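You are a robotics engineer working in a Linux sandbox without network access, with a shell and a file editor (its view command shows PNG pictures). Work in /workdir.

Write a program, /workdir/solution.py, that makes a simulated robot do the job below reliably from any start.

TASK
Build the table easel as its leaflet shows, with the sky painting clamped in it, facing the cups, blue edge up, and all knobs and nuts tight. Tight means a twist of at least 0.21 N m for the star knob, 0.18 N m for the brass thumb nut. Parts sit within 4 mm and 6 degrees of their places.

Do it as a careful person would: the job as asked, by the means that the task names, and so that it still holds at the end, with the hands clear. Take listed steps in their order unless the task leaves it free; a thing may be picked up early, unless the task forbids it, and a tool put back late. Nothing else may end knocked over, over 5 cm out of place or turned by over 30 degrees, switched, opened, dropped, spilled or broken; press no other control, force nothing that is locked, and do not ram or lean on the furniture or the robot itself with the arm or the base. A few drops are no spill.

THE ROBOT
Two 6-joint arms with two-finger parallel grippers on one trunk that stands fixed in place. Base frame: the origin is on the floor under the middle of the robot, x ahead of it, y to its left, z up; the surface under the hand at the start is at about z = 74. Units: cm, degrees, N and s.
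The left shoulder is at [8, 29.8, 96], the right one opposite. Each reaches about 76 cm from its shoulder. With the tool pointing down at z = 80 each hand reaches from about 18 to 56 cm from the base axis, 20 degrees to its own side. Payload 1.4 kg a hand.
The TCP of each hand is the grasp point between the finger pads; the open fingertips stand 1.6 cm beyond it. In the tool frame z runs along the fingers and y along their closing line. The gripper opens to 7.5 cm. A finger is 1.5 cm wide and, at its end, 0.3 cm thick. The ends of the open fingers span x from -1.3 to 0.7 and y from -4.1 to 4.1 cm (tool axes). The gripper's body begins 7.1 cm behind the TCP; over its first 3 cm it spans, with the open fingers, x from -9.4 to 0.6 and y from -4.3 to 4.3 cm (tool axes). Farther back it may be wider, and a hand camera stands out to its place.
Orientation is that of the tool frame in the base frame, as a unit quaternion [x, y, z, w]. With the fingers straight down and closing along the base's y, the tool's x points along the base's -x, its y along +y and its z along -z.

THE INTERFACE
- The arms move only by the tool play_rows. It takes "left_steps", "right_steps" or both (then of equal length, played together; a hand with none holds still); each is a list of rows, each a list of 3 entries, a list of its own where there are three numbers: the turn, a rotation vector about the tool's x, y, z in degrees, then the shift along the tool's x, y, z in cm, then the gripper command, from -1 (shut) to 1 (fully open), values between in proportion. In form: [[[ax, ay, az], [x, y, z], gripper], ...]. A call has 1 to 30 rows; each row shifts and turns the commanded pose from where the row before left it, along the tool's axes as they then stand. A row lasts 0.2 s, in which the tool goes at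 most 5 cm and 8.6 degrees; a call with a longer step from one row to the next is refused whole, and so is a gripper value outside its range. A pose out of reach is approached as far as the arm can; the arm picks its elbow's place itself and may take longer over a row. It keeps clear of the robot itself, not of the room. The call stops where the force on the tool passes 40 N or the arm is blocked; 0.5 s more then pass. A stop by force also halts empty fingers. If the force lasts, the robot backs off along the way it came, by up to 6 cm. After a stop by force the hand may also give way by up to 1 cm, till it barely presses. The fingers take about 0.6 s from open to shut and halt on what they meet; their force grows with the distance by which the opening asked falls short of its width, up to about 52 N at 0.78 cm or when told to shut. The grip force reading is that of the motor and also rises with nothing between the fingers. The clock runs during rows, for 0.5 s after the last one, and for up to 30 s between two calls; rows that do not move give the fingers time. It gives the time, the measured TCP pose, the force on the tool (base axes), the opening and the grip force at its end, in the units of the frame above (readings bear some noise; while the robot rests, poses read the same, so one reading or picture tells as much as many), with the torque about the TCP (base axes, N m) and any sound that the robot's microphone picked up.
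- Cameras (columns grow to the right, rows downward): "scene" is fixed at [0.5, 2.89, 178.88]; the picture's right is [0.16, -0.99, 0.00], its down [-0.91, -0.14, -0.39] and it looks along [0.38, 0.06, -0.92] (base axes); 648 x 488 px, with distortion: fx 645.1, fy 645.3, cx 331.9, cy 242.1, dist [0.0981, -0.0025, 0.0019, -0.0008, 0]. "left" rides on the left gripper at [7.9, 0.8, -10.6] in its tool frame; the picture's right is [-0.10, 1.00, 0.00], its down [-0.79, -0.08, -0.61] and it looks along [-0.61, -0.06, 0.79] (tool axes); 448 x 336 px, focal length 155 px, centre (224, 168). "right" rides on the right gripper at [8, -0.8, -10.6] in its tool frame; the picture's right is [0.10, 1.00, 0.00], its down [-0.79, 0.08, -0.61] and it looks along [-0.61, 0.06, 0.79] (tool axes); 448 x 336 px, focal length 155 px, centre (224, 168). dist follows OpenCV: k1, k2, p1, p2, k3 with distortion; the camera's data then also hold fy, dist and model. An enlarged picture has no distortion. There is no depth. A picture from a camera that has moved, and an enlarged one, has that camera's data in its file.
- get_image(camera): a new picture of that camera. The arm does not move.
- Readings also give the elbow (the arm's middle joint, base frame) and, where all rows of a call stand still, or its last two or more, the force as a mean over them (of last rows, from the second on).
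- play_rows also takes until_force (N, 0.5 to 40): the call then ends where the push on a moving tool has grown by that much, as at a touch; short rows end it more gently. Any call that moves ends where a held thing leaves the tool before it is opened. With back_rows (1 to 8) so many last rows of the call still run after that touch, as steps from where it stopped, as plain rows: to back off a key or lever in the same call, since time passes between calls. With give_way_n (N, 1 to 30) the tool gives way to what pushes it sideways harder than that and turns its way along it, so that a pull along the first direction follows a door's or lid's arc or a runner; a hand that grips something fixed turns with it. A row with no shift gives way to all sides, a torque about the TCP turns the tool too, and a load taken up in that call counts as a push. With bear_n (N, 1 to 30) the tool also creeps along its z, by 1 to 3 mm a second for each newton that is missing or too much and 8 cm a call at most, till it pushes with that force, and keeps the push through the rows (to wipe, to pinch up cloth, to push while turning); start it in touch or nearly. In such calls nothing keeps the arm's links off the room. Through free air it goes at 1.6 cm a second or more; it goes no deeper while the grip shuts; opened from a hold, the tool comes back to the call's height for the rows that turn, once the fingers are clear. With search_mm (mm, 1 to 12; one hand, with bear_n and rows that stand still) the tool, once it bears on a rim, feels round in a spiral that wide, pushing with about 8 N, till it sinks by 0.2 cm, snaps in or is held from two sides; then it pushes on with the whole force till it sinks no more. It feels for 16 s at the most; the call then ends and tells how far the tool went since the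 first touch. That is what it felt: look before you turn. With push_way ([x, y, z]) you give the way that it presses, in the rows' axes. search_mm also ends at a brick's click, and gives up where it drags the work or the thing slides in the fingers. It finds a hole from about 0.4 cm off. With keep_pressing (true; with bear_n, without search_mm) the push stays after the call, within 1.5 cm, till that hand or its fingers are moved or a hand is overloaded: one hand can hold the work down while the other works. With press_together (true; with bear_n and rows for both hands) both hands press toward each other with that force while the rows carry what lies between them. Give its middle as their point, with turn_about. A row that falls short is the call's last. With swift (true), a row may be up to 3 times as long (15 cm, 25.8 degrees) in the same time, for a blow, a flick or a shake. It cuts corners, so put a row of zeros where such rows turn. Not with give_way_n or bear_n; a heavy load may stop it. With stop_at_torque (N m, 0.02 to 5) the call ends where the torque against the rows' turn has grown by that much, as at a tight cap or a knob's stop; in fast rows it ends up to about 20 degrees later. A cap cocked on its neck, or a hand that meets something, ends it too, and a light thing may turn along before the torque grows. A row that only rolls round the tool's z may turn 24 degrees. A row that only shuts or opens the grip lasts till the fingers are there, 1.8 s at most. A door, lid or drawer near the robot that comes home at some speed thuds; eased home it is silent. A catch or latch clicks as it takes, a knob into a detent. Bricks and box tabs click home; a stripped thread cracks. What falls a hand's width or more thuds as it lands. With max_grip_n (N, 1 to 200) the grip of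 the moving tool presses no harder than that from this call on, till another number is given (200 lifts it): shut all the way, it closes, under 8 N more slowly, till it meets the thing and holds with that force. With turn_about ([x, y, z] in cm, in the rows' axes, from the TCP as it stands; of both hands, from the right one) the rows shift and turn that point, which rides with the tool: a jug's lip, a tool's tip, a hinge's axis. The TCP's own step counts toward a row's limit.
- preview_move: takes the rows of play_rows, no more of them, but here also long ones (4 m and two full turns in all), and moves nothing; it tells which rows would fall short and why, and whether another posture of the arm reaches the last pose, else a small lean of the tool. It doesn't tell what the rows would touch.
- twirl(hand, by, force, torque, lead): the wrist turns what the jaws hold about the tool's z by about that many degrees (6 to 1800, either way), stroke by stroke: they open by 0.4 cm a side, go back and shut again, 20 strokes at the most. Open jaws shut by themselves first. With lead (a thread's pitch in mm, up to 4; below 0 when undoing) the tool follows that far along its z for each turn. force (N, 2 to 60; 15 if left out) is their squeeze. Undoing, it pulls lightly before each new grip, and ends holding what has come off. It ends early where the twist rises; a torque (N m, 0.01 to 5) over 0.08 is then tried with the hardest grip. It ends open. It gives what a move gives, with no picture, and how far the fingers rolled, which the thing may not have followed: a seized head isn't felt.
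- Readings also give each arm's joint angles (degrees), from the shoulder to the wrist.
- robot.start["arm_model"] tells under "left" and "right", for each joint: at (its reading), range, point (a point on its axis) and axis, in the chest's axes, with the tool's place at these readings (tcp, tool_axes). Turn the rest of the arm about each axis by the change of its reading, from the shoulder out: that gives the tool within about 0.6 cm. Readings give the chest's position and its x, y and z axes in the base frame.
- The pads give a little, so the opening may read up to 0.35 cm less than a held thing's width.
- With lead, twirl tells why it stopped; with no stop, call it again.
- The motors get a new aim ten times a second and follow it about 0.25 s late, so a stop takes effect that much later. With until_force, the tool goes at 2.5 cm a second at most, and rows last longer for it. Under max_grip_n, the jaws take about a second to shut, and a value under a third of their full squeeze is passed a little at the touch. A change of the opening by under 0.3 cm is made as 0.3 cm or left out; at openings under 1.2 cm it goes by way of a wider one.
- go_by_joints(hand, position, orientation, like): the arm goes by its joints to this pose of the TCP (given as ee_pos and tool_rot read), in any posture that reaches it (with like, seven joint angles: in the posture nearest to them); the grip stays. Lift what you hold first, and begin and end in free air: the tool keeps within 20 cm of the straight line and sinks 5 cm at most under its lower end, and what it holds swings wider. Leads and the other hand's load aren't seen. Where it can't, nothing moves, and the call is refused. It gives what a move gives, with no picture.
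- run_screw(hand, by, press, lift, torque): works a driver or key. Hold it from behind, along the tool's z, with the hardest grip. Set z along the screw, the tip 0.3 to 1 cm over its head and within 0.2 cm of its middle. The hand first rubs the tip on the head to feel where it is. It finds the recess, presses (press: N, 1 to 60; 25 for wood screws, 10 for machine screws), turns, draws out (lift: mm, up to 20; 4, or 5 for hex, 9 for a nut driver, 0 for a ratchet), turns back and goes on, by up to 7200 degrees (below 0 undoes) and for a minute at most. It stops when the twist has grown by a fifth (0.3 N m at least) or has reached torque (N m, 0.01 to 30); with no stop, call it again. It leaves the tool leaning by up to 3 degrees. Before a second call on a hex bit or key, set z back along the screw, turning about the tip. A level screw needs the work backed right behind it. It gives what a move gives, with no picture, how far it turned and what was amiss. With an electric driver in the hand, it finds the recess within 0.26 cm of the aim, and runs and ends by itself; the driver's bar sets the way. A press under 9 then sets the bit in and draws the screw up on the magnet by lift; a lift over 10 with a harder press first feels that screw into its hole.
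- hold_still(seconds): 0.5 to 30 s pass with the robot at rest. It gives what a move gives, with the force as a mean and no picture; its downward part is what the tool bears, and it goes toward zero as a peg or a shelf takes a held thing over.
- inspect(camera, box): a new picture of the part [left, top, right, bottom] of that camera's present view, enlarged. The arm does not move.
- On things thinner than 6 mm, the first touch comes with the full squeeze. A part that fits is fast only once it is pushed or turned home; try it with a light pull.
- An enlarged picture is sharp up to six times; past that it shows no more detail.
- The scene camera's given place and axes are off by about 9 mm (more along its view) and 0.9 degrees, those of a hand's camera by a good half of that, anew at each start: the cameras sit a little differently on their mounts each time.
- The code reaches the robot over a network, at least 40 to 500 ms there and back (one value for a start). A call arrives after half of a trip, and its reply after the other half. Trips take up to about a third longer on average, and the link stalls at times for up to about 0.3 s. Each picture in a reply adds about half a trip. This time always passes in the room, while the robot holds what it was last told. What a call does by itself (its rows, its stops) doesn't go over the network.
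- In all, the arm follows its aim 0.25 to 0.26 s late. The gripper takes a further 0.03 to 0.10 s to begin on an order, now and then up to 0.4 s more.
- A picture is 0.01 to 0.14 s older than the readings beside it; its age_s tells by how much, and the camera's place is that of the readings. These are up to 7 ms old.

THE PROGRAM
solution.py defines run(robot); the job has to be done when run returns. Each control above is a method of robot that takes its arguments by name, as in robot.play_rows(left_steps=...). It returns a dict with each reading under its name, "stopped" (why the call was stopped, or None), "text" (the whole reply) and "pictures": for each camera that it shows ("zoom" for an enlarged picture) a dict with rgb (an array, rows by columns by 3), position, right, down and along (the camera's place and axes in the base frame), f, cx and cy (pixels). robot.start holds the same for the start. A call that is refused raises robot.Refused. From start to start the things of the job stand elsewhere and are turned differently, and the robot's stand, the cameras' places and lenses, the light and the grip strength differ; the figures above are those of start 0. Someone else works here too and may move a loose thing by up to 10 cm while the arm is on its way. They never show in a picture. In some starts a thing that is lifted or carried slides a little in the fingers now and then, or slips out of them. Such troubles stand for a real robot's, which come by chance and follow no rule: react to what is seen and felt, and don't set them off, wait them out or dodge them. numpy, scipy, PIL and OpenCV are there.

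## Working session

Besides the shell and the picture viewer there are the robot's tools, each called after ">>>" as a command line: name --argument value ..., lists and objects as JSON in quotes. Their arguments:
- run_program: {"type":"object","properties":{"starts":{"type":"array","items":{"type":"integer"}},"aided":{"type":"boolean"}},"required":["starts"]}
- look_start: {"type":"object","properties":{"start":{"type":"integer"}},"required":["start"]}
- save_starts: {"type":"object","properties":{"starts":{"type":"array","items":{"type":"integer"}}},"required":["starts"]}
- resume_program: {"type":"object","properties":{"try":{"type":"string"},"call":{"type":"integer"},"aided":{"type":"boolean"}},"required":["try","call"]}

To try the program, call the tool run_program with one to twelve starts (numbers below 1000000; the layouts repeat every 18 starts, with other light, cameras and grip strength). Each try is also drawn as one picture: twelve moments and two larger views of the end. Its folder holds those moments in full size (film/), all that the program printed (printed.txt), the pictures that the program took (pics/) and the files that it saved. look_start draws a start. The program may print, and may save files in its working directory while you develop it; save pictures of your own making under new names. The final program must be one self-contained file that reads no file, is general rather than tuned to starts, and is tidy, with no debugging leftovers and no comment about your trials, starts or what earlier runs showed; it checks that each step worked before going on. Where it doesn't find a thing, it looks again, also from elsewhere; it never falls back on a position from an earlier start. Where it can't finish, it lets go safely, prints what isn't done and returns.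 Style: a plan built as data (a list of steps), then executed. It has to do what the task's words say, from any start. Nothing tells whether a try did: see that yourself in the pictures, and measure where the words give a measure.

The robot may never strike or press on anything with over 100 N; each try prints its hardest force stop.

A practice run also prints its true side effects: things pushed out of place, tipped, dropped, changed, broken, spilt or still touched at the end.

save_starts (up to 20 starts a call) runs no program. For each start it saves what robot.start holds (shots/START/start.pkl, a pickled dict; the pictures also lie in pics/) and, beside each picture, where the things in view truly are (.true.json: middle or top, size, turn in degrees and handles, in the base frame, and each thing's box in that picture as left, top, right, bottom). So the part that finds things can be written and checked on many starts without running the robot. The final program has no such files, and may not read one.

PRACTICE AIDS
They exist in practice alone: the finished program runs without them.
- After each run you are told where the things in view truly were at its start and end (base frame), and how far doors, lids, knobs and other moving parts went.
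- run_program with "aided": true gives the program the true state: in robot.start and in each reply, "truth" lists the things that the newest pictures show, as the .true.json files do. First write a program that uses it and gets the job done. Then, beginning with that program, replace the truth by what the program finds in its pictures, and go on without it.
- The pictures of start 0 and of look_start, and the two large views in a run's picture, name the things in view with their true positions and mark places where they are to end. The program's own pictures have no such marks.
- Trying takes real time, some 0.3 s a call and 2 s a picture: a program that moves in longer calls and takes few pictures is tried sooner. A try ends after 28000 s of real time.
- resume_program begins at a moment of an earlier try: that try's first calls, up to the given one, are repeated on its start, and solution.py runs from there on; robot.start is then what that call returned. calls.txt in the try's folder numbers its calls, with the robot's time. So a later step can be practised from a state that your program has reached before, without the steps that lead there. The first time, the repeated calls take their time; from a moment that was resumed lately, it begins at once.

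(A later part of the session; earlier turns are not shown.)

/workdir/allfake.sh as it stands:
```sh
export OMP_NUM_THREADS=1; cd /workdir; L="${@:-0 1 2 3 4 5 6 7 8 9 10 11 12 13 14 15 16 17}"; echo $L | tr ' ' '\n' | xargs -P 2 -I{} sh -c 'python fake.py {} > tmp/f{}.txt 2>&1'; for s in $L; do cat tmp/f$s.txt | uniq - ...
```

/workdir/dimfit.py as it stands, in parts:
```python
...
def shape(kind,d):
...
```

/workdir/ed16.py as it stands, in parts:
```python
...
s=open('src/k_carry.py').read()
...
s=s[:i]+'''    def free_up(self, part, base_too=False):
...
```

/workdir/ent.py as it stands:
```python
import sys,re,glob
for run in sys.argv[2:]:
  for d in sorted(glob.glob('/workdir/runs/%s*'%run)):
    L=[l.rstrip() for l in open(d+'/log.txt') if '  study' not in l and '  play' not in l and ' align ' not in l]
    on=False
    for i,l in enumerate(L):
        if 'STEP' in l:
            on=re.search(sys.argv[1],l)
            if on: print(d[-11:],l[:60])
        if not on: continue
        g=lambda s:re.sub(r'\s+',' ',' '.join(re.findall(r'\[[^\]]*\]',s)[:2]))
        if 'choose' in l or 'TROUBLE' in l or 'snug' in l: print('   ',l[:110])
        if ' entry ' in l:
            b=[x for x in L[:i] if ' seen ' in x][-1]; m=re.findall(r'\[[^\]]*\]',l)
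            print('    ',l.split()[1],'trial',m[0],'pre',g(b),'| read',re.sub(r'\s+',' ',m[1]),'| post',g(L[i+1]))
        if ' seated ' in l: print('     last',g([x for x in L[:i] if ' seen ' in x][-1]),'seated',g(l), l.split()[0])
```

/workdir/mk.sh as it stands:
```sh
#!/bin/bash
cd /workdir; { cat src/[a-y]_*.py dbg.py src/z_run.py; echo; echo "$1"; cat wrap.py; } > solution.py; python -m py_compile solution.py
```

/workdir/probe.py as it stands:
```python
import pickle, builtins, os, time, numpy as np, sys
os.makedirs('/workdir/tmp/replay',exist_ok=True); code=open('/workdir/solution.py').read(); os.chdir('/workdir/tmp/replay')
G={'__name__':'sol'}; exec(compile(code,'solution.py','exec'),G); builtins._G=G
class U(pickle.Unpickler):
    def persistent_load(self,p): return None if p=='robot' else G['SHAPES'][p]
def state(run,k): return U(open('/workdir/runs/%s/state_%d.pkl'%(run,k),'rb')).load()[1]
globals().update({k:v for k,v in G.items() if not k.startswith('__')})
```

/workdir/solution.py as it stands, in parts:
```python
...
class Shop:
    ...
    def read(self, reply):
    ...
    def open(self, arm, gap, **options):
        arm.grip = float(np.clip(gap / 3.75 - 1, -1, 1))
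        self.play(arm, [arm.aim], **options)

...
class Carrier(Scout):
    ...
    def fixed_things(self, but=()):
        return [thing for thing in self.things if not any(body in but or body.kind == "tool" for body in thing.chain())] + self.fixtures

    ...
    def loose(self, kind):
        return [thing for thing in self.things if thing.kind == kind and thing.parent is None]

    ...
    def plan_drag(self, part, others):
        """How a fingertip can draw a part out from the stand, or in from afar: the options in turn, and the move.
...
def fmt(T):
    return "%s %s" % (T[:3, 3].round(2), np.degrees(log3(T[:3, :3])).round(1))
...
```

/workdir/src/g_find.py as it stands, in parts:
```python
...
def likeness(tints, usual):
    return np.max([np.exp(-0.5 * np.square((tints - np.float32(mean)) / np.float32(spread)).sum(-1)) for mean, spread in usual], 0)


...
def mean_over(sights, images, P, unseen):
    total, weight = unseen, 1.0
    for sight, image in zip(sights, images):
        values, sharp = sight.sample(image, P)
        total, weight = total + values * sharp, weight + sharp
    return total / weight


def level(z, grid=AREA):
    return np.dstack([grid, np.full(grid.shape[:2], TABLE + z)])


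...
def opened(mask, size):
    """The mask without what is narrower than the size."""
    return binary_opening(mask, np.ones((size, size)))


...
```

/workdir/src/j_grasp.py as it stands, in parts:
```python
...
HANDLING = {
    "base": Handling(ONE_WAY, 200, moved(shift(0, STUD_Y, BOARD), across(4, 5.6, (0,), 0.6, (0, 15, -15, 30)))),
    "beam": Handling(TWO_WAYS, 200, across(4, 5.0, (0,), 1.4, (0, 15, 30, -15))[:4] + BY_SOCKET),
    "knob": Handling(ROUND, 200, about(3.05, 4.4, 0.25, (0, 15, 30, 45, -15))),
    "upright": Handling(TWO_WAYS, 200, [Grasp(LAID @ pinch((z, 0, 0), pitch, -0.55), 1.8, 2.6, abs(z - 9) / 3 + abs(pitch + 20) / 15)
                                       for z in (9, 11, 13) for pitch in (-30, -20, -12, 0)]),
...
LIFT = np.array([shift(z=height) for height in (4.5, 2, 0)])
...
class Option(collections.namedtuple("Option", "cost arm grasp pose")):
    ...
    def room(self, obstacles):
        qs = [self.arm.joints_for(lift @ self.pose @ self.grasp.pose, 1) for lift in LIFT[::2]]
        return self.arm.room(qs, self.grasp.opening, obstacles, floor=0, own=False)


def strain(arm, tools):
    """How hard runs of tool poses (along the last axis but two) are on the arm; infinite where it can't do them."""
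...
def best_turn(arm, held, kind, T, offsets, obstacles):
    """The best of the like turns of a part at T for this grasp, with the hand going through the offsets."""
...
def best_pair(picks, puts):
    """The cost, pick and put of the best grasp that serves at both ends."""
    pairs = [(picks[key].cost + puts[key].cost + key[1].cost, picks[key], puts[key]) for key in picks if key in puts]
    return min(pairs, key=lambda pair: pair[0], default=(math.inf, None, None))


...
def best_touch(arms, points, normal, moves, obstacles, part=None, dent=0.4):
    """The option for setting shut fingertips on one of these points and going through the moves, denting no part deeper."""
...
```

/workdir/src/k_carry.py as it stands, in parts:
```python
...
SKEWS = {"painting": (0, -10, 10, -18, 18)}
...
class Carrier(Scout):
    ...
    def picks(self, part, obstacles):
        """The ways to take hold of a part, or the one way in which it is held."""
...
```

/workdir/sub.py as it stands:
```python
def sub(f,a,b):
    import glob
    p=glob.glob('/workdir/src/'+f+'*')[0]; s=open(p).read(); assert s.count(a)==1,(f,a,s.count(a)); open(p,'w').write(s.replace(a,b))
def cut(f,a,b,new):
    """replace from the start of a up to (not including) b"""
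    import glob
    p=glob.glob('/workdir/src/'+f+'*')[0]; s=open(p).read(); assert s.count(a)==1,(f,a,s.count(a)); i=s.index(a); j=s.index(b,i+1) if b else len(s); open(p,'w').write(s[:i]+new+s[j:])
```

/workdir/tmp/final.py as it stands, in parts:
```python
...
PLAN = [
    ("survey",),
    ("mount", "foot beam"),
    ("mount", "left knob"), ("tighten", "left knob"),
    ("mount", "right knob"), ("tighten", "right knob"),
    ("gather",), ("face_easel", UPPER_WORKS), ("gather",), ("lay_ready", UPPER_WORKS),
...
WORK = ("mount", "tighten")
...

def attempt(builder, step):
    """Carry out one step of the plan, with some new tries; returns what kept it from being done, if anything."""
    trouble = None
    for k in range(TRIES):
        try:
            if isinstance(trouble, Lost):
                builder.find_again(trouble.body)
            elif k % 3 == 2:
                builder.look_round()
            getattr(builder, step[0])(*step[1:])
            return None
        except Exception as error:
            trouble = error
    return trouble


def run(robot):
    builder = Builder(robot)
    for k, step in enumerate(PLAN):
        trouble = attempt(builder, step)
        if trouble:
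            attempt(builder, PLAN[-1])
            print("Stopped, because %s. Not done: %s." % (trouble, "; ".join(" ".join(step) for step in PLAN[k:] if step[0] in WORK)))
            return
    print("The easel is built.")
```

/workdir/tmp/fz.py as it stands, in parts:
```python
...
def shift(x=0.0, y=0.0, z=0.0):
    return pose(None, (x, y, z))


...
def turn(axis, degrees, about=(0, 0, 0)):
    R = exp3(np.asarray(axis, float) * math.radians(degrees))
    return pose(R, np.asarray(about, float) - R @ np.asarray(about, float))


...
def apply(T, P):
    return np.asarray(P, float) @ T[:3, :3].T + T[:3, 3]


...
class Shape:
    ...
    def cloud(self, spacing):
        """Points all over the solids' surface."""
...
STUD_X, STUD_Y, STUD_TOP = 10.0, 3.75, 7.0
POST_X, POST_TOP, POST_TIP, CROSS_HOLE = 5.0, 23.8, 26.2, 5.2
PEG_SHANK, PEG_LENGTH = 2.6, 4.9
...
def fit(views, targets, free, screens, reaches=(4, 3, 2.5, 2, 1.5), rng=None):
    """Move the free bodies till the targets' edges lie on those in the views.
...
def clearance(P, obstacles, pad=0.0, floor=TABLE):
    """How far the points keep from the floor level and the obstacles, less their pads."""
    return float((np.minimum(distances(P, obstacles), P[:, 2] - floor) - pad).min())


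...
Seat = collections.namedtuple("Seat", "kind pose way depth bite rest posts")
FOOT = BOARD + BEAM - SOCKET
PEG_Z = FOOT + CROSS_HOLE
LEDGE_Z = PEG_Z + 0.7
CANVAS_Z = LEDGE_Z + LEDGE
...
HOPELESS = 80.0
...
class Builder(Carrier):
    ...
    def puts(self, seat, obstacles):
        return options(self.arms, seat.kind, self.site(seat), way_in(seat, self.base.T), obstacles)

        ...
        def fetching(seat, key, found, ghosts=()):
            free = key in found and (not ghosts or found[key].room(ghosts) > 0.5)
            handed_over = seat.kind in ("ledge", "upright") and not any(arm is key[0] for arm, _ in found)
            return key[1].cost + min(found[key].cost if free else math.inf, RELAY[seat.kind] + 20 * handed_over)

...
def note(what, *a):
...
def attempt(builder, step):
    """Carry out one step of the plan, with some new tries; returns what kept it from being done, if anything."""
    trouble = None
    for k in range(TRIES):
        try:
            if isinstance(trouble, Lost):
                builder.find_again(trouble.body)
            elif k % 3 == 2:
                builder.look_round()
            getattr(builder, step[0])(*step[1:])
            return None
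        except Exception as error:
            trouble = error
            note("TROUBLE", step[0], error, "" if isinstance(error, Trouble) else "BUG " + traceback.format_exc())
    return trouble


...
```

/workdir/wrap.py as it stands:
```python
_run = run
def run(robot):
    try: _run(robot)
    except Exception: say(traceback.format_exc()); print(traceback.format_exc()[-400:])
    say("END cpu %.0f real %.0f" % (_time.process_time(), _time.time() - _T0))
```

```bash
cd /workdir && export OMP_NUM_THREADS=1; export K='TROUBLE|sweep|shift|choose|touch|Error'; (STATE=047_start222:13 UPTO=13 timeout 200 python fake.py 6 > tmp/a.txt 2>&1 &);  STATE=047_start218:4 UPTO=4 PUT='w.loose("knob")[0].local=on_table(64.68,-3.22,0); [p for p in w.loose("peg") if p.T[0,3]>55][0].local=on_table(36,3,0)' timeout 200 python fake.py 2; sleep 5; cat tmp/a.txt
```

```text
The easel is built.
== 2 61s sim 143 pics 32 calls 44
   0 #0 shift painting right 8 [ 45. -18.  74.] [  0.   0. 180.]
  38 #12 sweep knob left 11 [63.18  2.65 74.3 ] [  0.   0. -45.] [-3.8 -3.8  0. ]
 100 #30 choose knob 3.9 right 3
```

```bash
cd /workdir && cat tmp/a.txt; pkill -f fake.py; cp -r src bak/src_2310; cp solution.py tmp/fz.py; (SRC=/workdir/tmp/fz.py K='TROUBLE|BUG|Error|File|LIMIT|sweep|touch [^lc]|OWN' ./allfake.sh 3 0 7 11 6 1 2 8 9 13 15 16 17 4 5 10 12 14 > tmp/all.txt 2>&1 &); for r in 228 231 232 233 219; do echo $r; grep -E "TROUBLE|again" runs/047_start$r/log.txt | cut -c1-110; done; python ent.py "nut" 047 | cut -c1-170 | head -60
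```

```text
228
231
232
233
 719 #333 TROUBLE tighten a pose is out of the right arm's reach 
1754 #834 TROUBLE mount the rail is not where it was 
1766 #844 again rail 1.04 [ 31.37 -19.57  74.  ] [  0.    0.  107.6] [ 31.33 -19.5   74.  ] [  0.    0.  107.5
219
 481 #215 TROUBLE mount a pose is out of the right arm's reach 
 649 #290 again knob 1.01 [65.22  2.8  74.  ] [0. 0. 0.] [65.4   2.58 74.  ] [0. 0. 0.]
1027 #471 again nut 0.94 [73.14 -4.45 74.  ] [ 0.  0. -0.] [73.44 -4.73 74.  ] [0. 0. 0.]
1130 #519 again nut 0.88 [67.37  2.16 74.  ] [ 0.  0. -0.] [67.54  2.28 74.  ] [ 0.  0. -0.]
47_start219 2082 #974 STEP 18 mount left nut cpu 215 real 2320
    2082 #974 choose nut 0.6 left 1
     #1004 trial [-0.19 -0.12] pre [0.03 0.02 1.72] [-0.1 -0.2 0.1] | read [0.07 0.26 0.64] | post [0.2 0.05 0.64] [-0. -1.9 0.3]
     last [0.2 0.05 0.64] [-0. -1.9 0.3] seated [-0.02 0.02 0.63] [ 1.1 -0.6 30. ] 2148
47_start219 2148 #1012 STEP 19 tighten left nut cpu 221 real 2400
47_start219 2379 #1124 STEP 20 mount right nut cpu 229 real 2789
    2379 #1124 choose nut 1.6 left 1
     #1154 trial [-0.2  -0.09] pre [-0.02 -0.05 1.61] [ 0.1 0.1 -0.1] | read [-0.06 0.01 0.64] | post 
     last [0.06 0.04 0.65] [-0.1 -1.5 0. ] seated [-0.01 -0.01 0.57] [ 0.7 -0.8 30. ] 2445
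47_start219 2445 #1162 STEP 21 tighten right nut cpu 235 real 2882
47_start228 1776 #831 STEP 18 mount left nut cpu 196 real 2103
    1776 #831 choose nut 1.0 left 0
     #869 trial [-0.18 -0.13] pre [ 0.15 -0.14 1.7 ] [ 0. 0. -0.1] | read [0.07 0.08 0.66] | post 
     last [ 0.24 -0.01 0.66] [-0.1 -0.9 -0.1] seated [0.01 0.01 0.67] [ 1.1 -0.3 30. ] 1860
47_start228 1860 #877 STEP 19 tighten left nut cpu 204 real 2210
47_start228 2101 #992 STEP 20 mount right nut cpu 212 real 2593
    2101 #992 choose nut 1.0 left 1
     #1025 trial [-0.2 -0.1] pre [ 0.07 -0.04 1.7 ] [ 0.1 -0.3 0.2] | read [0.1 0.09 0.69] | post [0.21 0.03 0.63] [-0. -1.4 0.1]
     last [0.21 0.03 0.63] [-0. -1.4 0.1] seated [-0.08 0.04 0.61] [ 0.9 -0.5 30. ] 2170
47_start228 2170 #1033 STEP 21 tighten right nut cpu 220 real 2685
47_start231 1811 #810 STEP 18 mount left nut cpu 210 real 2222
    1811 #810 choose nut 0.8 left 1
     #846 trial [-0.15 -0.16] pre [ 0.22 -0.06 1.82] [-0.1 -0.1 0.1] | read [0.14 0.04 0.72] | post 
     last [ 0.21 -0.01 0.79] [ 0. -1.9 -0.1] seated [-0. 0.01 0.76] [ 1.4 -0.6 45. ] 1893
47_start231 1893 #854 STEP 19 tighten left nut cpu 218 real 2333
47_start231 2163 #981 STEP 20 mount right nut cpu 226 real 2803
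    2163 #981 choose nut 1.2 left 2
     #1018 trial [-0.17 -0.14] pre [0.02 0.13 1.57] [-0.1 0.2 0.1] | read [0.56 0.07 1.32] | post [ 0.37 -0.05 1.47] [-0.1 -1.9 0. ]
     #1038 trial [-0.32 -0.27] pre [-0.02 -0.02 1.48] [ 0.2 0.3 -0. ] | read [0.49 0.14 1.28] | post [ 0.32 -0.01 1.45] [ 0.2 -1.9 0.5]
     #1055 trial [-0.17 -0.14] pre [ 0.21 -0.08 1.69] [-0.2 0. -0.1] | read [ 0.55 -0.01 1.32] | post [0.4 0.03 1.45] [ 0.2 -2.3 0. ]
     #1071 trial [-0.15 -0.26] pre [ 0.08 -0.11 1.52] [-0.1 0.5 -0.2] | read [0.61 0.01 1.36] | post [ 0.47 -0.04 1.47] [ 0.1 -1.8 0.2]
     #1089 trial [-0.28 -0.1 ] pre [-0.09 0.11 1.69] [-0.2 -0. 0. ] | read [0.67 0.12 1.33] | post [ 0.41 -0.02 1.47] [ 0.5 -2.4 0.5]
     #1105 trial [-0.02 -0.01] pre [-0.04 0.08 1.48] [ 0.3 -0.1 0.3] | read [0.52 0.09 1.35] | post 
     #1118 trial [-0.32 -0.4 ] pre [ 0.02 -0.01 1.64] [-0.1 0.1 -0.1] | read [0.56 0.14 1.29] | post [0.3 0.08 1.47] [ 0.3 -1.9 0.1]
     #1133 trial [-0.45 -0.24] pre [0.04 0.04 1.66] [-0.1 -0. 0. ] | read [0.56 0.01 1.38] | post 
     #1152 trial [-0.48 -0.4 ] pre [ 0.05 -0.05 1.61] [ 0.1 -0.1 -0.1] | read [0.02 0.07 0.83] | post 
     last [-0.45 0.03 0.87] [-0.2 -0.8 0.1] seated [-0.08 0.01 0.74] [ 1.4 -0.6 45. ] 2465
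47_start231 2465 #1164 STEP 21 tighten right nut cpu 256 real 3301
47_start232 1630 #833 STEP 18 mount left nut cpu 215 real 1927
    1630 #833 choose nut 0.7 left 1
     #870 trial [-0.18 -0.13] pre [-0.03 -0.07 1.63] [ 0.1 0. -0.1] | read [0.55 0.01 1.09] | post 
     #887 trial [-0.33 -0.25] pre [-0.01 -0.21 1.74] [ 0.3 -0. 0.2] | read [ 0.22 -0.03 0.61] | post 
     last [0.4 0.08 0.65] [ 0.3 -1.2 -0.2] seated [-0.02 0.02 0.64] [ 0.8 -0.4 30. ] 1730
47_start232 1730 #895 STEP 19 tighten left nut cpu 227 real 2055
47_start232 1935 #1002 STEP 20 mount right nut cpu 234 real 2388
    1935 #1002 choose nut 0.6 left 1
     #1046 trial [-0.19 -0.11] pre [ 0.05 -0.05 1.71] [-0.1 -0. -0.3] | read [-0.06 -0.04 0.73] | post 
     last [-0.13 0.02 0.77] [ 0.2 -0.6 0.3] seated [-0.05 -0.02 0.72] [ 1.4 -0.7 30. ] 2022
47_start232 2022 #1058 STEP 21 tighten right nut cpu 243 real 2514
47_start233 1842 #880 STEP 18 mount left nut cpu 222 real 2244
    1842 #880 choose nut 1.0 left 2
     #916 trial [-0.16 -0.15] pre [-0.04 -0.03 1.67] [ 0.1 -0. 0.1] | read [ 0.78 -0.08 1.28] | post [ 0.58 -0.06 1.41] [-0. -2.3 0.4]
     #927 trial [-0.3  -0.29] pre [ 0.02 -0.01 1.68] [-0.1 0.3 -0.1] | read [0.13 0.03 0.79] | post [ 0.1 -0.01 0.82] [ 0. -1.6 0.4]
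     last [-0.3 0. 0.81] [-0. -0.6 1. ] seated [-0.02 -0.02 0.76] [ 1.6 -0.6 45. ] 1939
47_start233 1939 #939 STEP 19 tighten left nut cpu 231 real 2378
47_start233 2167 #1051 STEP 20 mount right nut cpu 240 real 2775
    2167 #1051 choose nut 2.0 right 2
     #1086 trial [ 0.07 -0.21] pre [-0.06 0.02 1.63] [ 0. 0.2 -0. ] | read [0.64 0.02 1.25] | post [ 0.42 -0.04 1.35] [ 0.1 -2. -0.1]
     #1106 trial [ 0.13 -0.4 ] pre [0.14 0.01 1.81] [-0.1 0. 0.1] | read [ 0.59 -0.04 1.26] | post [ 0.6 -0.08 1.35] [-0.2 -1.9 0. ]
     #1121 trial [ 0.07 -0.21] pre [0.05 0.03 1.61] [-0.1 0.1 0.1] | read [ 0.12 -0.08 0.74] | post [-0.04 0.02 0.74] [ 0.1 -1.2 -0.2]
```

```bash
cd /workdir && sed -n 427,495p src/l_build.py; cat head.txt; python fin.py; wc tmp/final.py; awk 'length>140' tmp/final.py | wc -l; grep -n "^ *#" tmp/final.py | cut -c1-170
```

```text
                    best = (worth, (arm, held, middle + span / 2, middle - span / 2))
        if best[1] is None:
            raise Trouble("no hand can turn the %s" % part.kind)
        return best[1]

    def swing(self, arm, seat, G, outs, angles, degrees, **options):
        """Swing the tool, which is at G in a part's axes, about the seat's stud; tells whether it was stopped."""
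        steps = np.linspace(0, 1, 2 + int(abs(angles[1] - angles[0]) / 10))
        aims = [self.reading_for(arm, self.site(seat, np.interp(s, (0, 0.15, 1), outs)) @ turn(Z, np.interp(s, (0, 1), angles)) @ G)
                for s in steps]
        return self.play(arm, paced([arm.aim] + aims, 3.0, degrees), swift=degrees > 8, **options)

    def tighten(self, name):
        """Screw a knob or nut down, stroke by stroke, till the twist has stopped the hand twice running."""
        self.mount(name)
        seat, part = SEATS[name], self.seated[name]
        arm, held, start, end = self.best_stroke(seat, part)
        note("stroke", arm.side, fmt(held.pose), start, end)

        def ready(up=0.0):
            return self.site(seat, self.out_of(seat, part) + up) @ turn(Z, start) @ held.pose

        self.spread(arm, held.opening)
        self.travel(arm, ready(2.0))
        self.look(arm, reach_of(part, 2), self.base)
        self.close_in(arm, ready, lambda: self.look(arm, reach_of(part, 3), self.base, False), 0.15, 1)
        stops, turned = 0, 0.0
        for _ in range(int(3600 / (start - end)) + 6):
            out, before = self.out_of(seat, part), heading(self.base.T)
            near = out < 0.2 or turned > 1650
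            try:
                self.clasp(arm, part, held)
            except Trouble:
                self.verify(arm, name)
                raise
            press, drop = (0.3 if near else 0.0), (start - end) / 3200
            stopped = self.swing(arm, seat, held.pose, (out, out - press, out - press - drop), (start, end),
                                 3.0 if stops else 5.0 if near else 13.0, stop_at_torque=TWIST[seat.kind] + 0.1 * (not near))
            reached = end + wrap(heading(inv(self.site(seat)) @ part.T) - end - 120) + 120
            turned += start - reached
            out = max(0.0, out - (start - reached) / 3200)
            self.release(arm, self.base, self.site(seat, out), play(0, (0.02, 0.02, 0.06)))
            self.jolt(0.4)
            self.swing(arm, seat, held.pose, (out, out, out), (reached, start), 18.0)
            self.look(arm, reach_of(part, 3), self.base, False)
            dragged = wrap(before - heading(self.base.T))
            note("turned", round(turned), round(start - reached), "out %.2f" % self.out_of(seat, part), "dragged %.1f" % dragged,
                 stopped and stopped[:70], fmt(inv(ready()) @ arm.tool.T), fmt(self.base.T))
            low = self.out_of(seat, part) < 0.25
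            if low and (dragged > 5 or stopped and stops and start - reached < 35):
                note("tight", name, truths(self, seat.kind))
                return self.withdraw(arm)
            stops = stops + 1 if stopped and low else 0
            if gap_between(arm.tool.T, ready())[0] > 0.15:
                self.settle(arm, ready(), close=0.15)
        self.withdraw(arm)
        raise Trouble("the %s does not get tight" % name)

    # -- ending

    def stand_clear(self):
        """Put down whatever is still held, and take the hands away."""
        self.empty_hands()
        for arm in self.arms:
            self.draw_off(arm, arm.gap)
            self.park(arm)
"""Builds the table easel: finds the parts in the cameras' pictures, and fits them one by one in the leaflet's order.

Each part has a model of its shape, which is fitted to the edges in the pictures together with the errors of the arms and
cameras. Grasps, ways and places to put things down are planned on these models. The steps of the job are listed in PLAN.
Lengths are in cm and angles in degrees.
"""
undefined set()
lines 2571 longest 150
  2571  16943 133742 tmp/final.py
10
21:# ---------------------------------------------------------------- poses (4 x 4, cm)
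104:# ---------------------------------------------------------------- the arm's kinematics
165:# ---------------------------------------------------------------- models of the things
307:# Each part's origin is the middle of its underside, x runs along it and its front is -y.
395:# ---------------------------------------------------------------- fitting models to pictures
620:# ---------------------------------------------------------------- an arm as it truly stands
635:# The joints' zeros are off, most so at the wrist, but the tool's place reads about right when it hangs straight ahead.
798:# ---------------------------------------------------------------- finding a way for an arm
877:# ---------------------------------------------------------------- finding things in pictures
879:# Tints are the logarithms of red / green, blue / green and green, less those of the mat: the usual ones and their spread.
900:# How a part may lie, the usual way first: the painting comes in a holder, and a peg may topple.
1072:# ---------------------------------------------------------------- the robot and what it knows
1165:    # -- moving
1243:    # -- looking
1338:# ---------------------------------------------------------------- taking stock of the table
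1484:# ---------------------------------------------------------------- choosing how to hold a part
1664:# ---------------------------------------------------------------- picking up, carrying and putting down
1671:# The painting may be taken askew: the closing fingers turn it, holder and all, into line with themselves.
1985:            # The map of the clutter errs on the safe side; to get a part away from it, the rail may start within its fringe.
2043:# ---------------------------------------------------------------- putting the easel together
2045:# A seat: the part's pose in the base's axes, the way out, how far out the part first meets its mate, how far it is
2046:# pushed at the first try, how far out it stays till it is screwed down, and the uprights that it hangs on.
2067:# Where to try for the way in, toward the shoulder and sideways.
2147:    # -- making room
2295:    # -- fitting
2323:        # The wrist is soft: what it sets on a rim slides away from the shoulder, so some parts are aimed a little short.
2354:                # Pushed at one end, it binds on the uprights like a drawer; that end has to lag behind.
2374:                # It has slipped right over its seat, so it may have dropped home.
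2441:    # -- screwing down
2512:    # -- ending
2522:# ---------------------------------------------------------------- the plan
```

```bash
cd /workdir; for r in 043 045 046 047; do for d in runs/${r}_*; do echo -n "$(grep -E 'END|STEP' $d/log.txt | tail -1 | sed 's/.*cpu/cpu/') ; "; done; echo; done; ls -d runs/* | sed 's/_start.*//' | uniq -c | awk '$1>=8'; free -m; df -h /workdir | tail -1; du -sh runs/047_start228
```

```text
cpu 364 real 3125 ; cpu 316 real 1860 ; cpu 339 real 3111 ; cpu 123 real 446 ; cpu 318 real 2850 ; cpu 270 real 1681 ; cpu 430 real 3180 ; cpu 347 real 3015 ; 
cpu 296 real 2753 ; cpu 108 real 1064 ; cpu 272 real 2451 ; cpu 318 real 2527 ; cpu 266 real 2638 ; cpu 303 real 2595 ; cpu 265 real 2498 ; cpu 292 real 2599 ; 
cpu 225 real 3225 ; cpu 377 real 4042 ; cpu 409 real 3899 ; cpu 249 real 3323 ; cpu 315 real 3405 ; cpu 309 real 3573 ; cpu 246 real 2792 ; cpu 302 real 3280 ; 
cpu 113 real 1032 ; cpu 269 real 3492 ; cpu 353 real 2567 ; cpu 117 real 378 ; cpu 250 real 3318 ; cpu 294 real 3965 ; cpu 304 real 3250 ; cpu 281 real 3562 ; 
     12 runs/031
      8 runs/041
      8 runs/042
      8 runs/043
      8 runs/045
      8 runs/046
      8 runs/047
               total        used        free      shared  buff/cache   available
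Mem:            3984         571        3084          13         622        3412
Swap:              0           0           0
/dev/vda        252G   25G   58G  30% /
359M	runs/047_start228
```

```bash
cd /workdir && for d in runs/031_*; do echo "$d $(tail -1 $d/log.txt | cut -c1-100) | $(tail -1 $d/printed.txt | cut -c1-80)"; done; python - <<'E'
from sub import *
sub('z_','''            note("TROUBLE", step[0], error, "" if isinstance(error, Trouble) else "BUG " + traceback.format_exc())
''','''            note("TROUBLE", step[0], error, "" if isinstance(error, Trouble) else "BUG " + traceback.format_exc())
            print("Try %d at '%s' was broken off: %s." % (k + 1, title(step), error))
''')
sub('z_','''def attempt(builder, step):''','''def title(step):
    return " ".join(word for word in step if isinstance(word, str))


def attempt(builder, step):''')
sub('z_','''"; ".join(" ".join(step) for step in PLAN[k:] if step[0] in WORK)''','''"; ".join(title(step) for step in PLAN[k:] if step[0] in WORK)''')
E
./mk.sh; python fin.py; awk 'length>140 {print FILENAME": "FNR": "$0}' tmp/final.py; cat tmp/f3.txt tmp/f0.txt tmp/f7.txt tmp/f11.txt | cut -c1-120
```

```text
runs/031_start36   53 #31   play r 24  [ 16.81 -58.87 107.83] F [0.2, -3.0, 2.1] M [-0.01, 0.04, 0.01] gap 7.51  | 
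runs/031_start37   63 #31   play r 24  [ 16.75 -59.01 107.75] F [1.1, 0.2, -0.3] M [-0.05, 0.03, -0.06] gap 7.51  | 
runs/031_start38   54 #31   play r 24  [ 16.71 -59.1  108.1 ] F [1.0, -2.7, 2.4] M [-0.02, 0.0, 0.02] gap 7.5  | 
runs/031_start39   61 #31   play r 24  [ 16.87 -58.95 107.91] F [-0.1, -0.7, -0.7] M [-0.06, 0.02, -0.03] gap 7.49  | 
runs/031_start40   58 #31   play r 24  [ 16.83 -58.95 107.99] F [0.4, -1.4, 1.5] M [-0.02, -0.04, 0.05] gap 7.5  | 
runs/031_start41   54 #31   play r 24  [ 16.71 -58.96 108.06] F [1.6, -2.1, 2.1] M [0.02, 0.0, 0.03] gap 7.49  | 
runs/031_start42   64 #31   play r 24  [ 17.01 -59.06 108.29] F [1.6, -0.9, 0.4] M [-0.05, 0.0, -0.08] gap 7.5  | 
runs/031_start43   56 #31   play r 24  [ 16.8  -58.87 108.16] F [0.7, -3.8, 2.8] M [0.0, 0.03, 0.03] gap 7.5  | 
runs/031_start44   62 #31   play r 24  [ 16.97 -59.13 108.16] F [-0.8, 2.0, -2.2] M [-0.07, 0.03, 0.03] gap 7.49  | 
runs/031_start45   62 #31   play r 24  [ 17.02 -59.06 107.88] F [0.3, -1.0, 0.5] M [-0.06, -0.03, 0.02] gap 7.5  | 
runs/031_start46   53 #31   play r 24  [ 17.   -58.99 108.03] F [1.7, -3.6, 2.6] M [0.04, -0.01, -0.01] gap 7.5  | 
runs/031_start47   59 #31   play r 24  [ 16.89 -58.77 108.25] F [1.4, -3.1, 2.0] M [0.0, 0.01, -0.01] gap 7.5  | 
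undefined set()
lines 2576 longest 150
tmp/final.py: 1020:                     merit -= 0.15 * sum(likeness(tint, face.tint) @ sharp for tint, sharp in tints) / (1 + sum(sharp.sum() for _, sharp in tints))
tmp/final.py: 1050:         odd = opened((mean_over(sights, strange, level(0.4, self.GRID), 0.0) > 0.5) & ~clear[0] & ~known & (cv2.erode(self.table, None) > 0), 2)
tmp/final.py: 1611:         cost = costs[k] + 4 * max(0, 0.7 - room) + (22 * max(0, 1 - arm.room(qs[::len(qs) - 1], held.opening, [], floor=0)) ** 2 if room < 1 else 0)
tmp/final.py: 1715:         if slide and clearance(apply(slide[1] @ part.T, part.shape.cloud(1.0)), [body for body in obstacles if body.kind in HANDLING], floor=0) < 0.3:
tmp/final.py: 1718:         found = [option._replace(cost=option.cost + abs(skew) / 2.5 + 2.5 * self.misses[part, key] ** 2) for skew in SKEWS.get(part.kind, (0,))
tmp/final.py: 1751:                 best = min(best, (cost + best_turn(*take, part.kind, spots[k], LIFT, then).cost, picks[give], put), key=lambda item: item[0])
tmp/final.py: 1958:                         touch = best_touch(self.arms, edge - np.outer(behind, way), Z, [0 * move, move], others, part, 0.1 if hooked else 0.75)
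tmp/final.py: 2063:               hand + " peg": Seat("peg", shift(sign * POST_X, STUD_Y + PEG_SHANK - 0.9, PEG_Z) @ turn(X, 90), -Y, PEG_SHANK, 0.8, 0, (sign,)),
tmp/final.py: 2185:             totals += np.min([np.full(len(spots), HOPELESS)] + [fetching(seat, (arm, held), found) + strain(arm, spots[:, None, None] @ runs).min(1)
tmp/final.py: 2269:             cost, pick, put, part = min((best_pair(self.picks(part, now), puts[part]) + (part,) for part in parts), key=lambda item: item[0])
The easel is built.
== 7 66s sim 1502 pics 370 calls 543

The easel is built.
== 11 132s sim 1697 pics 407 calls 598
1615 #578 TROUBLE mount there is no free way for the right arm 
```

```bash
cd /workdir && for d in runs/031_* runs/047_*; do echo "$d $(stat -c %y $d/solution.py | cut -c12-19) $(stat -c %y $d/state_0.pkl 2>/dev/null| cut -c12-19) $(stat -c %y $d/log.txt | cut -c12-19)"; done; ls -d runs/03[2-9]* runs/04[0-4]* | sed 's/_start.*//' | uniq -c | tr '\n' ' '
```

```text
runs/031_start36 07:43:09  07:43:50
runs/031_start37 07:42:37  07:43:26
runs/031_start38 07:43:05  07:43:46
runs/031_start39 07:42:35  07:43:24
runs/031_start40 07:42:34  07:43:23
runs/031_start41 07:43:36  07:44:10
runs/031_start42 07:43:10  07:43:52
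runs/031_start43 07:43:30  07:44:06
runs/031_start44 07:43:34  07:44:12
runs/031_start45 07:43:07  07:43:50
runs/031_start46 07:42:36  07:43:20
runs/031_start47 07:43:34  07:44:10
runs/047_start218 21:25:36 21:25:37 21:42:49
runs/047_start219 21:26:20 21:26:21 22:24:32
runs/047_start222 21:25:33 21:25:34 22:08:21
runs/047_start223 21:26:17 21:26:18 21:32:35
runs/047_start228 21:26:20 21:26:21 22:21:39
runs/047_start231 21:25:35 21:25:36 22:31:41
runs/047_start232 21:26:24 21:26:25 22:20:35
runs/047_start233 21:25:38 21:25:39 22:25:01
      6 runs/032       4 runs/033       4 runs/034       4 runs/035       1 runs/036       4 runs/037       4 runs/038       4 runs/039       4 runs/040       8 runs/041       8 runs/042       8 runs/043       1 runs/044 
```

```bash
cd /workdir && cat > ed18.py <<'E'
from sub import *
sub('g_','''                    merit -= 0.15 * sum(likeness(tint, face.tint) @ sharp for tint, sharp in tints) / (1 + sum(sharp.sum() for _, sharp in tints))
''','''                    filled = sum(likeness(tint, face.tint) @ sharp for tint, sharp in tints)
                    merit -= 0.15 * filled / (1 + sum(sharp.sum() for _, sharp in tints))
''')
sub('g_','''        odd = opened((mean_over(sights, strange, level(0.4, self.GRID), 0.0) > 0.5) & ~clear[0] & ~known & (cv2.erode(self.table, None) > 0), 2)
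''','''        odd = mean_over(sights, strange, level(0.4, self.GRID), 0.0) > 0.5
        odd = opened(odd & ~clear[0] & ~known & (cv2.erode(self.table, None) > 0), 2)
''')
sub('j_','''        cost = costs[k] + 4 * max(0, 0.7 - room) + (22 * max(0, 1 - arm.room(qs[::len(qs) - 1], held.opening, [], floor=0)) ** 2 if room < 1 else 0)
''','''        cost = costs[k] + 4 * max(0, 0.7 - room)
        if room < 1:
            cost += 22 * max(0, 1 - arm.room(qs[::len(qs) - 1], held.opening, [], floor=0)) ** 2
''')
sub('k_','''        if slide and clearance(apply(slide[1] @ part.T, part.shape.cloud(1.0)), [body for body in obstacles if body.kind in HANDLING], floor=0) < 0.3:
''','''        parts = [body for body in obstacles if body.kind in HANDLING]
        if slide and clearance(apply(slide[1] @ part.T, part.shape.cloud(1.0)), parts, floor=0) < 0.3:
''')
sub('k_','''        found = [option._replace(cost=option.cost + abs(skew) / 2.5 + 2.5 * self.misses[part, key] ** 2) for skew in SKEWS.get(part.kind, (0,))
''','''        found = [option._replace(cost=option.cost + abs(skew) / 2.5 + 2.5 * self.misses[part, key] ** 2)
                 for skew in SKEWS.get(part.kind, (0,))
''')
sub('k_','''                best = min(best, (cost + best_turn(*take, part.kind, spots[k], LIFT, then).cost, picks[give], put), key=lambda item: item[0])
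''','''                cost += best_turn(*take, part.kind, spots[k], LIFT, then).cost
                best = min(best, (cost, picks[give], put), key=lambda item: item[0])
''')
sub('k_','''                        touch = best_touch(self.arms, edge - np.outer(behind, way), Z, [0 * move, move], others, part, 0.1 if hooked else 0.75)
''','''                        points = edge - np.outer(behind, way)
                        touch = best_touch(self.arms, points, Z, [0 * move, move], others, part, 0.1 if hooked else 0.75)
''')
sub('l_','''              hand + " peg": Seat("peg", shift(sign * POST_X, STUD_Y + PEG_SHANK - 0.9, PEG_Z) @ turn(X, 90), -Y, PEG_SHANK, 0.8, 0, (sign,)),
''','''              hand + " peg": Seat("peg", shift(sign * POST_X, PEG_Y, PEG_Z) @ turn(X, 90), -Y, PEG_SHANK, 0.8, 0, (sign,)),
''')
sub('l_','''PEG_Z = FOOT + CROSS_HOLE
''','''PEG_Y, PEG_Z = STUD_Y + PEG_SHANK - 0.9, FOOT + CROSS_HOLE
''')
sub('l_','''            totals += np.min([np.full(len(spots), HOPELESS)] + [fetching(seat, (arm, held), found) + strain(arm, spots[:, None, None] @ runs).min(1)
                                                                for arm in self.arms for held, runs in fit.items()], 0)
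''','''            costs = [fetching(seat, (arm, held), found) + strain(arm, spots[:, None, None] @ runs).min(1)
                     for arm in self.arms for held, runs in fit.items()]
            totals += np.min([np.full(len(spots), HOPELESS)] + costs, 0)
''')
sub('l_','''            cost, pick, put, part = min((best_pair(self.picks(part, now), puts[part]) + (part,) for part in parts), key=lambda item: item[0])
''','''            pairs = [best_pair(self.picks(part, now), puts[part]) + (part,) for part in parts]
            cost, pick, put, part = min(pairs, key=lambda item: item[0])
''')
E
python ed18.py && ./mk.sh && python fin.py; sed -n 125,269p src/h_shop.py
```

```text
undefined set()
lines 2586 longest 140
    def reading_for(self, arm, T):
        q = arm.joints_for(T)
        if slack(q) < -0.5:
            raise Trouble("a pose is out of the %s arm's reach" % arm.side)
        return forward(arm.side, q)

    def glide(self, arm, T, cm=1.0, degrees=4.0, **options):
        """Move the tool straight to T."""
        way = [arm.aim] + line_of(arm.aim, self.reading_for(arm, T), 50, 50)
        return self.play(arm, paced(way, cm, degrees), **options)

    def shaken(self, arm, aims, sizes):
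        """The aims with a tremor of the joints laid over them, which undoes their friction."""
        return [forward(arm.side, inverse(arm.side, aim) + (-1) ** k * size * TREMOR) for k, (aim, size) in enumerate(zip(aims, sizes))]

    def settle(self, arm, T, cm=1.0, close=0.07, lag=2.0):
        """Move the tool straight to T through free air, and make up for what it falls short, unless that is over the lag."""
        start = arm.aim
        for k, trust in enumerate((1.0, 0.7, 0.6, 0.5, 0.5, 0.5)):
            goal = self.reading_for(arm, T)
            aims = paced([arm.aim, goal], cm, 4.0) + self.shaken(arm, [goal] * 9, np.linspace(1, 0, 9))
            if self.play(arm, aims) or gap_between(arm.aim, arm.reading)[0] > lag:
                self.play(arm, paced([arm.aim, start], cm, 4.0))
                raise Trouble("the %s hand was stopped" % arm.side)
            arm.aim = blend(arm.aim, arm.reading, trust)
            far, angle = gap_between(arm.tool.T, T)
            if far < close and angle < 6 * close or k >= 2 and far < 0.5:
                return
        raise Trouble("the %s hand falls short" % arm.side)

    def way_to(self, arm, T):
        goal = inverse(arm.side, self.reading_for(arm, T))
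        return next(filter(None, (find_way(arm, goal, self.obstacles(arm), self.rng, margin) for margin in (1.8, 1.1))), None)

    def travel(self, arm, T, way=None):
        """Bring the tool to T round all that is in the way."""
        way = way or self.way_to(arm, T)
        if way is None:
            raise Trouble("there is no free way for the %s arm" % arm.side)
        arm.aim, arm.watching, arm.travelled, aims = arm.reading, False, True, []
        for a, b in zip(way, way[1:]):
            poses = [forward(arm.side, q) for q in [a] + between(a, b, 1.5)]
            aims += paced(poses, *((3.5, 7.5) if arm.load is None else (2.5, 6.0)))
        if self.play(arm, aims) or gap_between(arm.reading, aims[-1])[0] > 3:
            raise Trouble("the %s arm was held up on its way" % arm.side)

    def open(self, arm, gap, **options):
        arm.grip = float(np.clip(gap / 3.75 - 1, -1, 1))
        self.play(arm, [arm.aim], **options)

    # -- looking

    def shoot(self, arm=None, around=None):
        """A picture of an arm's camera or of the scene camera; an enlarged one of the points around, if given."""
        name, camera = (arm.side, arm.camera) if arm else ("scene", self.scene)
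        if around is None:
            return View(self.robot.get_image(camera=name)["pictures"][name], camera)
        lens = self.lenses[name]
        size = np.array(lens["rgb"].shape[1::-1])
        Q = apply(inv(camera.T), around)
        U = np.clip(Q[:, :2] / np.maximum(Q[:, 2:], 1) * lens["f"] + (lens["cx"], lens["cy"]), 0, size)
        half = size / 2 * np.clip(((np.ptp(U, axis=0) + 16) / size).max(), 0.22, 1)
        middle = np.clip((U.min(0) + U.max(0)) / 2, half, size - half)
        box = np.r_[middle - half, middle + half].round().astype(int).tolist()
        return View(self.robot.inspect(camera=name, box=box)["pictures"]["zoom"], camera)

    def screens(self):
        return self.things + self.fixtures[:1] + [body for arm in self.arms for body in arm.bodies()]

    def supports(self, views, bodies, across=False):
        """For each body, the share of its visible edge that the views confirm, and how many points that is."""
        screens, shares = self.screens(), {}
        for body in bodies:
            each = np.array([view.support(body, screens, across) for view in views])
            shares[body] = (each[:, 0] @ each[:, 1] / max(1, each[:, 1].sum()), int(each[:, 1].sum()))
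        return shares

    def study(self, views, marks):
        """Bring the model into line with what these pictures show of the marks. Returns the supports of those in view."""
        arms = [arm for arm in self.arms if any(view.camera is arm.camera for view in views)]
        screens = self.screens()
        targets = [mark for mark in marks if any(len(view.visible(mark, screens)[0]) >= 8 for view in views)]
        for attempt in range(2):
            nodes = {node for body in targets + [view.camera for view in views] for node in body.chain()}
            bodies = [key for key in self.doubt.spans if key in nodes]
            free, gain = self.doubt.freedom(bodies, [arm for arm in self.arms if arm in arms or arm.tool in nodes])
            before = {body: body.local for body in free}
            a, spread = fit(views, targets, free, screens, rng=self.rng)
            if attempt == 0:
                shares = self.supports(views, targets)
            for body, local in before.items():
                body.local = local
            good = [body for body in targets if shares[body][0] > 0.4]
            if len(good) == len(targets) or attempt == 1:
                self.doubt.accept(gain, a, spread)
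            if len(good) in (0, len(targets)):
                break
            targets = good
        for view in views:
            view.charts = {}
        note("study", views, shares, self)
        return shares

    def confirmed(self, views, body, across=False):
        """The support of a body with all that it bears; across: that of the edges across it where this is less, as when it has slid."""
        family = [thing for thing in self.things if body in thing.chain()]
        return min(pooled(self.supports(views, family, way)) for way in {False, across})

    def seek(self, views, body, doubt, across=False, marks=None, least=0.55):
        """Search more widely for a body that the views don't confirm, and keep what is found if they confirm that better."""
        before, mark = self.confirmed(views, body, across), self.doubt.mark()
        if before < least:
            self.doubt.widen(body, doubt)
            self.study(views, marks or [body])
            if self.confirmed(views, body, across) < before + (0.03 if marks else 0.15):
                self.doubt.rewind(mark)
            note("seek", body.kind, before, self.confirmed(views, body, across))

    def look(self, arm, around=None, needed=None, whole=True, afar=None):
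        """Study the hand's view, and the parts of it and of a second camera's that show the points around and afar.

        The needed thing and the load are sought more widely where they don't show. Returns the pictures."""
        for thing in self.things:
            if thing.parent is None:
                self.doubt.widen(thing, LYING * (0.1, 0.03, 0.03))
        self.doubt.widen(self.scene, play(0.02, 0.03))
        carried, arm.travelled = arm.load is not None and arm.travelled, False
        if carried:
            self.doubt.widen(arm.load, IN_HAND)
        views = [self.shoot(arm)] if whole else []
        second = self.other(arm) if self.other(arm).watching else None
        views += [self.shoot(camera, P) for camera, P in ((arm, around), (second, afar)) if P is not None]
        marks = self.things + arm.fingers * (arm.load is None)
        shares = self.study(views, marks)
        if needed and afar is None and not any(needed in body.chain() for body in shares):
            views.append(self.shoot(None, reach_of(needed, 6)))
            self.study(views, marks)
        if needed:
            self.seek(views, needed, LYING * (5, 1.2, 1.2), marks=marks)
        if arm.load:
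            self.seek(views, arm.load, 4 * IN_HAND, carried)
            arm.grasp = arm.grasp.but_at(inv(arm.load.local))
        if needed and self.confirmed(views, needed) < 0.45:
            raise Lost(needed)
        return views
```

```bash
cd /workdir && for i in $(seq 56); do if pgrep -f allfake.sh >/dev/null || pgrep -f "fake.py" >/dev/null; then sleep 10; else break; fi; done; for s in 3 0 7 11 6 1 2 8 9 13 15 16 17 4 5 10 12 14; do [ tmp/f$s.txt -nt tmp/fz.py ] && cat tmp/f$s.txt | grep -v '^$' | cut -c1-120; done
```

```text
The easel is built.
== 3 169s sim 1757 pics 405 calls 619
 206 #81 sweep knob right 15 [ 71.57 -11.98  74.3 ] [ 0.  0. 50.] [-4.1  3.5  0. ]
 300 #111 sweep knob left 14 [65.92  2.34 74.3 ] [  0.   0. -30.] [-3.7 -6.4  0. ]
 538 #198 sweep nut right 15 [66.65  3.65 74.3 ] [ 0.  0. 10.] [ 1.3 -7.3  0. ]
 598 #215 sweep nut right 15 [68.53 -1.61 74.3 ] [ 0.  0. -5.] [ -1.  -11.4   0. ]
 650 #232 sweep nut right 15 [ 69.04 -10.82  74.3 ] [  0.   0. -25.] [-2.3 -4.9  0. ]
The easel is built.
== 0 100s sim 1532 pics 366 calls 547
The easel is built.
== 7 70s sim 1487 pics 367 calls 540
 375 #149 touch rail left [17.05 -3.43 76.07] [-110.2 -110.2   63.9] [[0.0, 0.0, 0.0], [4.5, 0.0, 0.0]]
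The easel is built.
== 11 149s sim 1682 pics 409 calls 598
 428 #164 touch rail right [ 17.06 -10.45  75.94] [  76.4 -132.4  -48.2] [[0.0, -0.0, 0.0], [4.8, -2.7, 0.0]]
 444 #169 OWN right 0.21 [ 17.1 -10.4  76.7]
 447 #170 OWN right 0.21 [ 17.1 -10.4  75.9]
The easel is built.
== 6 100s sim 1498 pics 369 calls 544
The easel is built.
== 1 45s sim 1448 pics 361 calls 528
The easel is built.
== 2 50s sim 1371 pics 347 calls 502
The easel is built.
== 8 82s sim 1415 pics 352 calls 511
The easel is built.
== 9 84s sim 1445 pics 350 calls 519
The easel is built.
== 13 82s sim 1476 pics 358 calls 532
The easel is built.
== 15 85s sim 1452 pics 357 calls 533
The easel is built.
== 16 80s sim 1487 pics 372 calls 550
The easel is built.
== 17 87s sim 1493 pics 368 calls 544
The easel is built.
== 4 91s sim 1493 pics 363 calls 544
```

```bash
cd /workdir && cat > t72.py <<'E'
import sys,os
exec(open('/workdir/probe.py').read().replace("'/workdir/solution.py'",repr(sys.argv[1])))
for run,k,kind in (('046_start209',6,'rail'),('045_start191',6,'rail'),('045_start187',6,'rail'),('047_start222',6,'clamp'),('046_start204',6,'clamp')):
    try: w=state(run,k)
    except Exception as e: print(run,e); continue
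    p=w.loose(kind)[0]
    st,mv=w.plan_drag(p,w.fixed_things([p])); print(run,kind,fmt(p.T),st and (st[0].arm.side,fmt(st[0].pose)),mv)
E
python t72.py /workdir/runs/047_start219/solution.py & sleep 1; python t72.py /workdir/solution.py > tmp/b.txt; wait; echo; cat tmp/b.txt;  for s in 5 10 12 14; do cat tmp/f$s.txt; done
```

```text
046_start209 rail [ 18.41 -11.79  74.  ] [ 0.   0.  83.9] ('right', '[ 17.15 -11.1   76.07] [ 110.2 -110.2  -63.9]') [ 4.35 -1.16  0.  ]
045_start191 rail [ 18.26 -11.78  74.  ] [ 0.   0.  83.7] ('right', '[ 17.   -11.09  76.07] [ 110.2 -110.2  -63.9]') [ 4.35 -1.16  0.  ]
045_start187 rail [17.7  -3.35 74.  ] [ 0.   0.  82.2] ('right', '[16.69 -2.67 75.94] [ 104.1 -104.1  -37.9]') [4.5 0.  0. ]
047_start222 clamp [59.1  -3.88 74.  ] [  0.    0.  -87.6] ('right', '[62.03 -3.65 77.34] [-104.5  104.5  -11.3]') [-4.5  0.   0. ]
046_start204 clamp [58.97 -4.11 74.  ] [  0.    0.  -87.7] ('right', '[61.89 -3.88 77.34] [-104.5  104.5  -11.3]') [-4.5  0.   0. ]

046_start209 rail [ 18.41 -11.79  74.  ] [ 0.   0.  83.9] ('right', '[ 17.15 -11.1   76.07] [ 110.2 -110.2  -63.9]') [ 4.35 -1.16  0.  ]
045_start191 rail [ 18.26 -11.78  74.  ] [ 0.   0.  83.7] ('right', '[ 17.   -11.09  76.07] [ 110.2 -110.2  -63.9]') [ 4.35 -1.16  0.  ]
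045_start187 rail [17.7  -3.35 74.  ] [ 0.   0.  82.2] ('right', '[16.69 -2.67 75.94] [ 104.1 -104.1  -37.9]') [4.5 0.  0. ]
047_start222 clamp [59.1  -3.88 74.  ] [  0.    0.  -87.6] ('right', '[62.03 -3.65 77.34] [-104.5  104.5  -11.3]') [-4.5  0.   0. ]
046_start204 clamp [58.97 -4.11 74.  ] [  0.    0.  -87.7] ('right', '[61.89 -3.88 77.34] [-104.5  104.5  -11.3]') [-4.5  0.   0. ]
The easel is built.
== 12 71s sim 877 pics 222 calls 312
 573 #222 watch 1.38 [57.89 -1.42 91.01] [-82.5 107.5  38.5] [  9.01 -27.06  12.15]
 635 #240 watch 1.51 [53.5   0.13 93.75] [-82.5 107.5  38.5] [ 11.04 -33.17  14.89]
 694 #257 watch 1.5 [57.2  -2.   92.61] [-82.5 107.5  38.5] [  9.01 -27.06  12.15]
 764 #276 watch 1.58 [46.75  3.09 92.61] [-66.7 115.6  31.1] [  1.7  -28.47  12.15]
The easel is built.
== 14 94s sim 1436 pics 356 calls 527
 366 #146 shift base left 0 [38.  4. 74.] [  0.   0. -60.]
```

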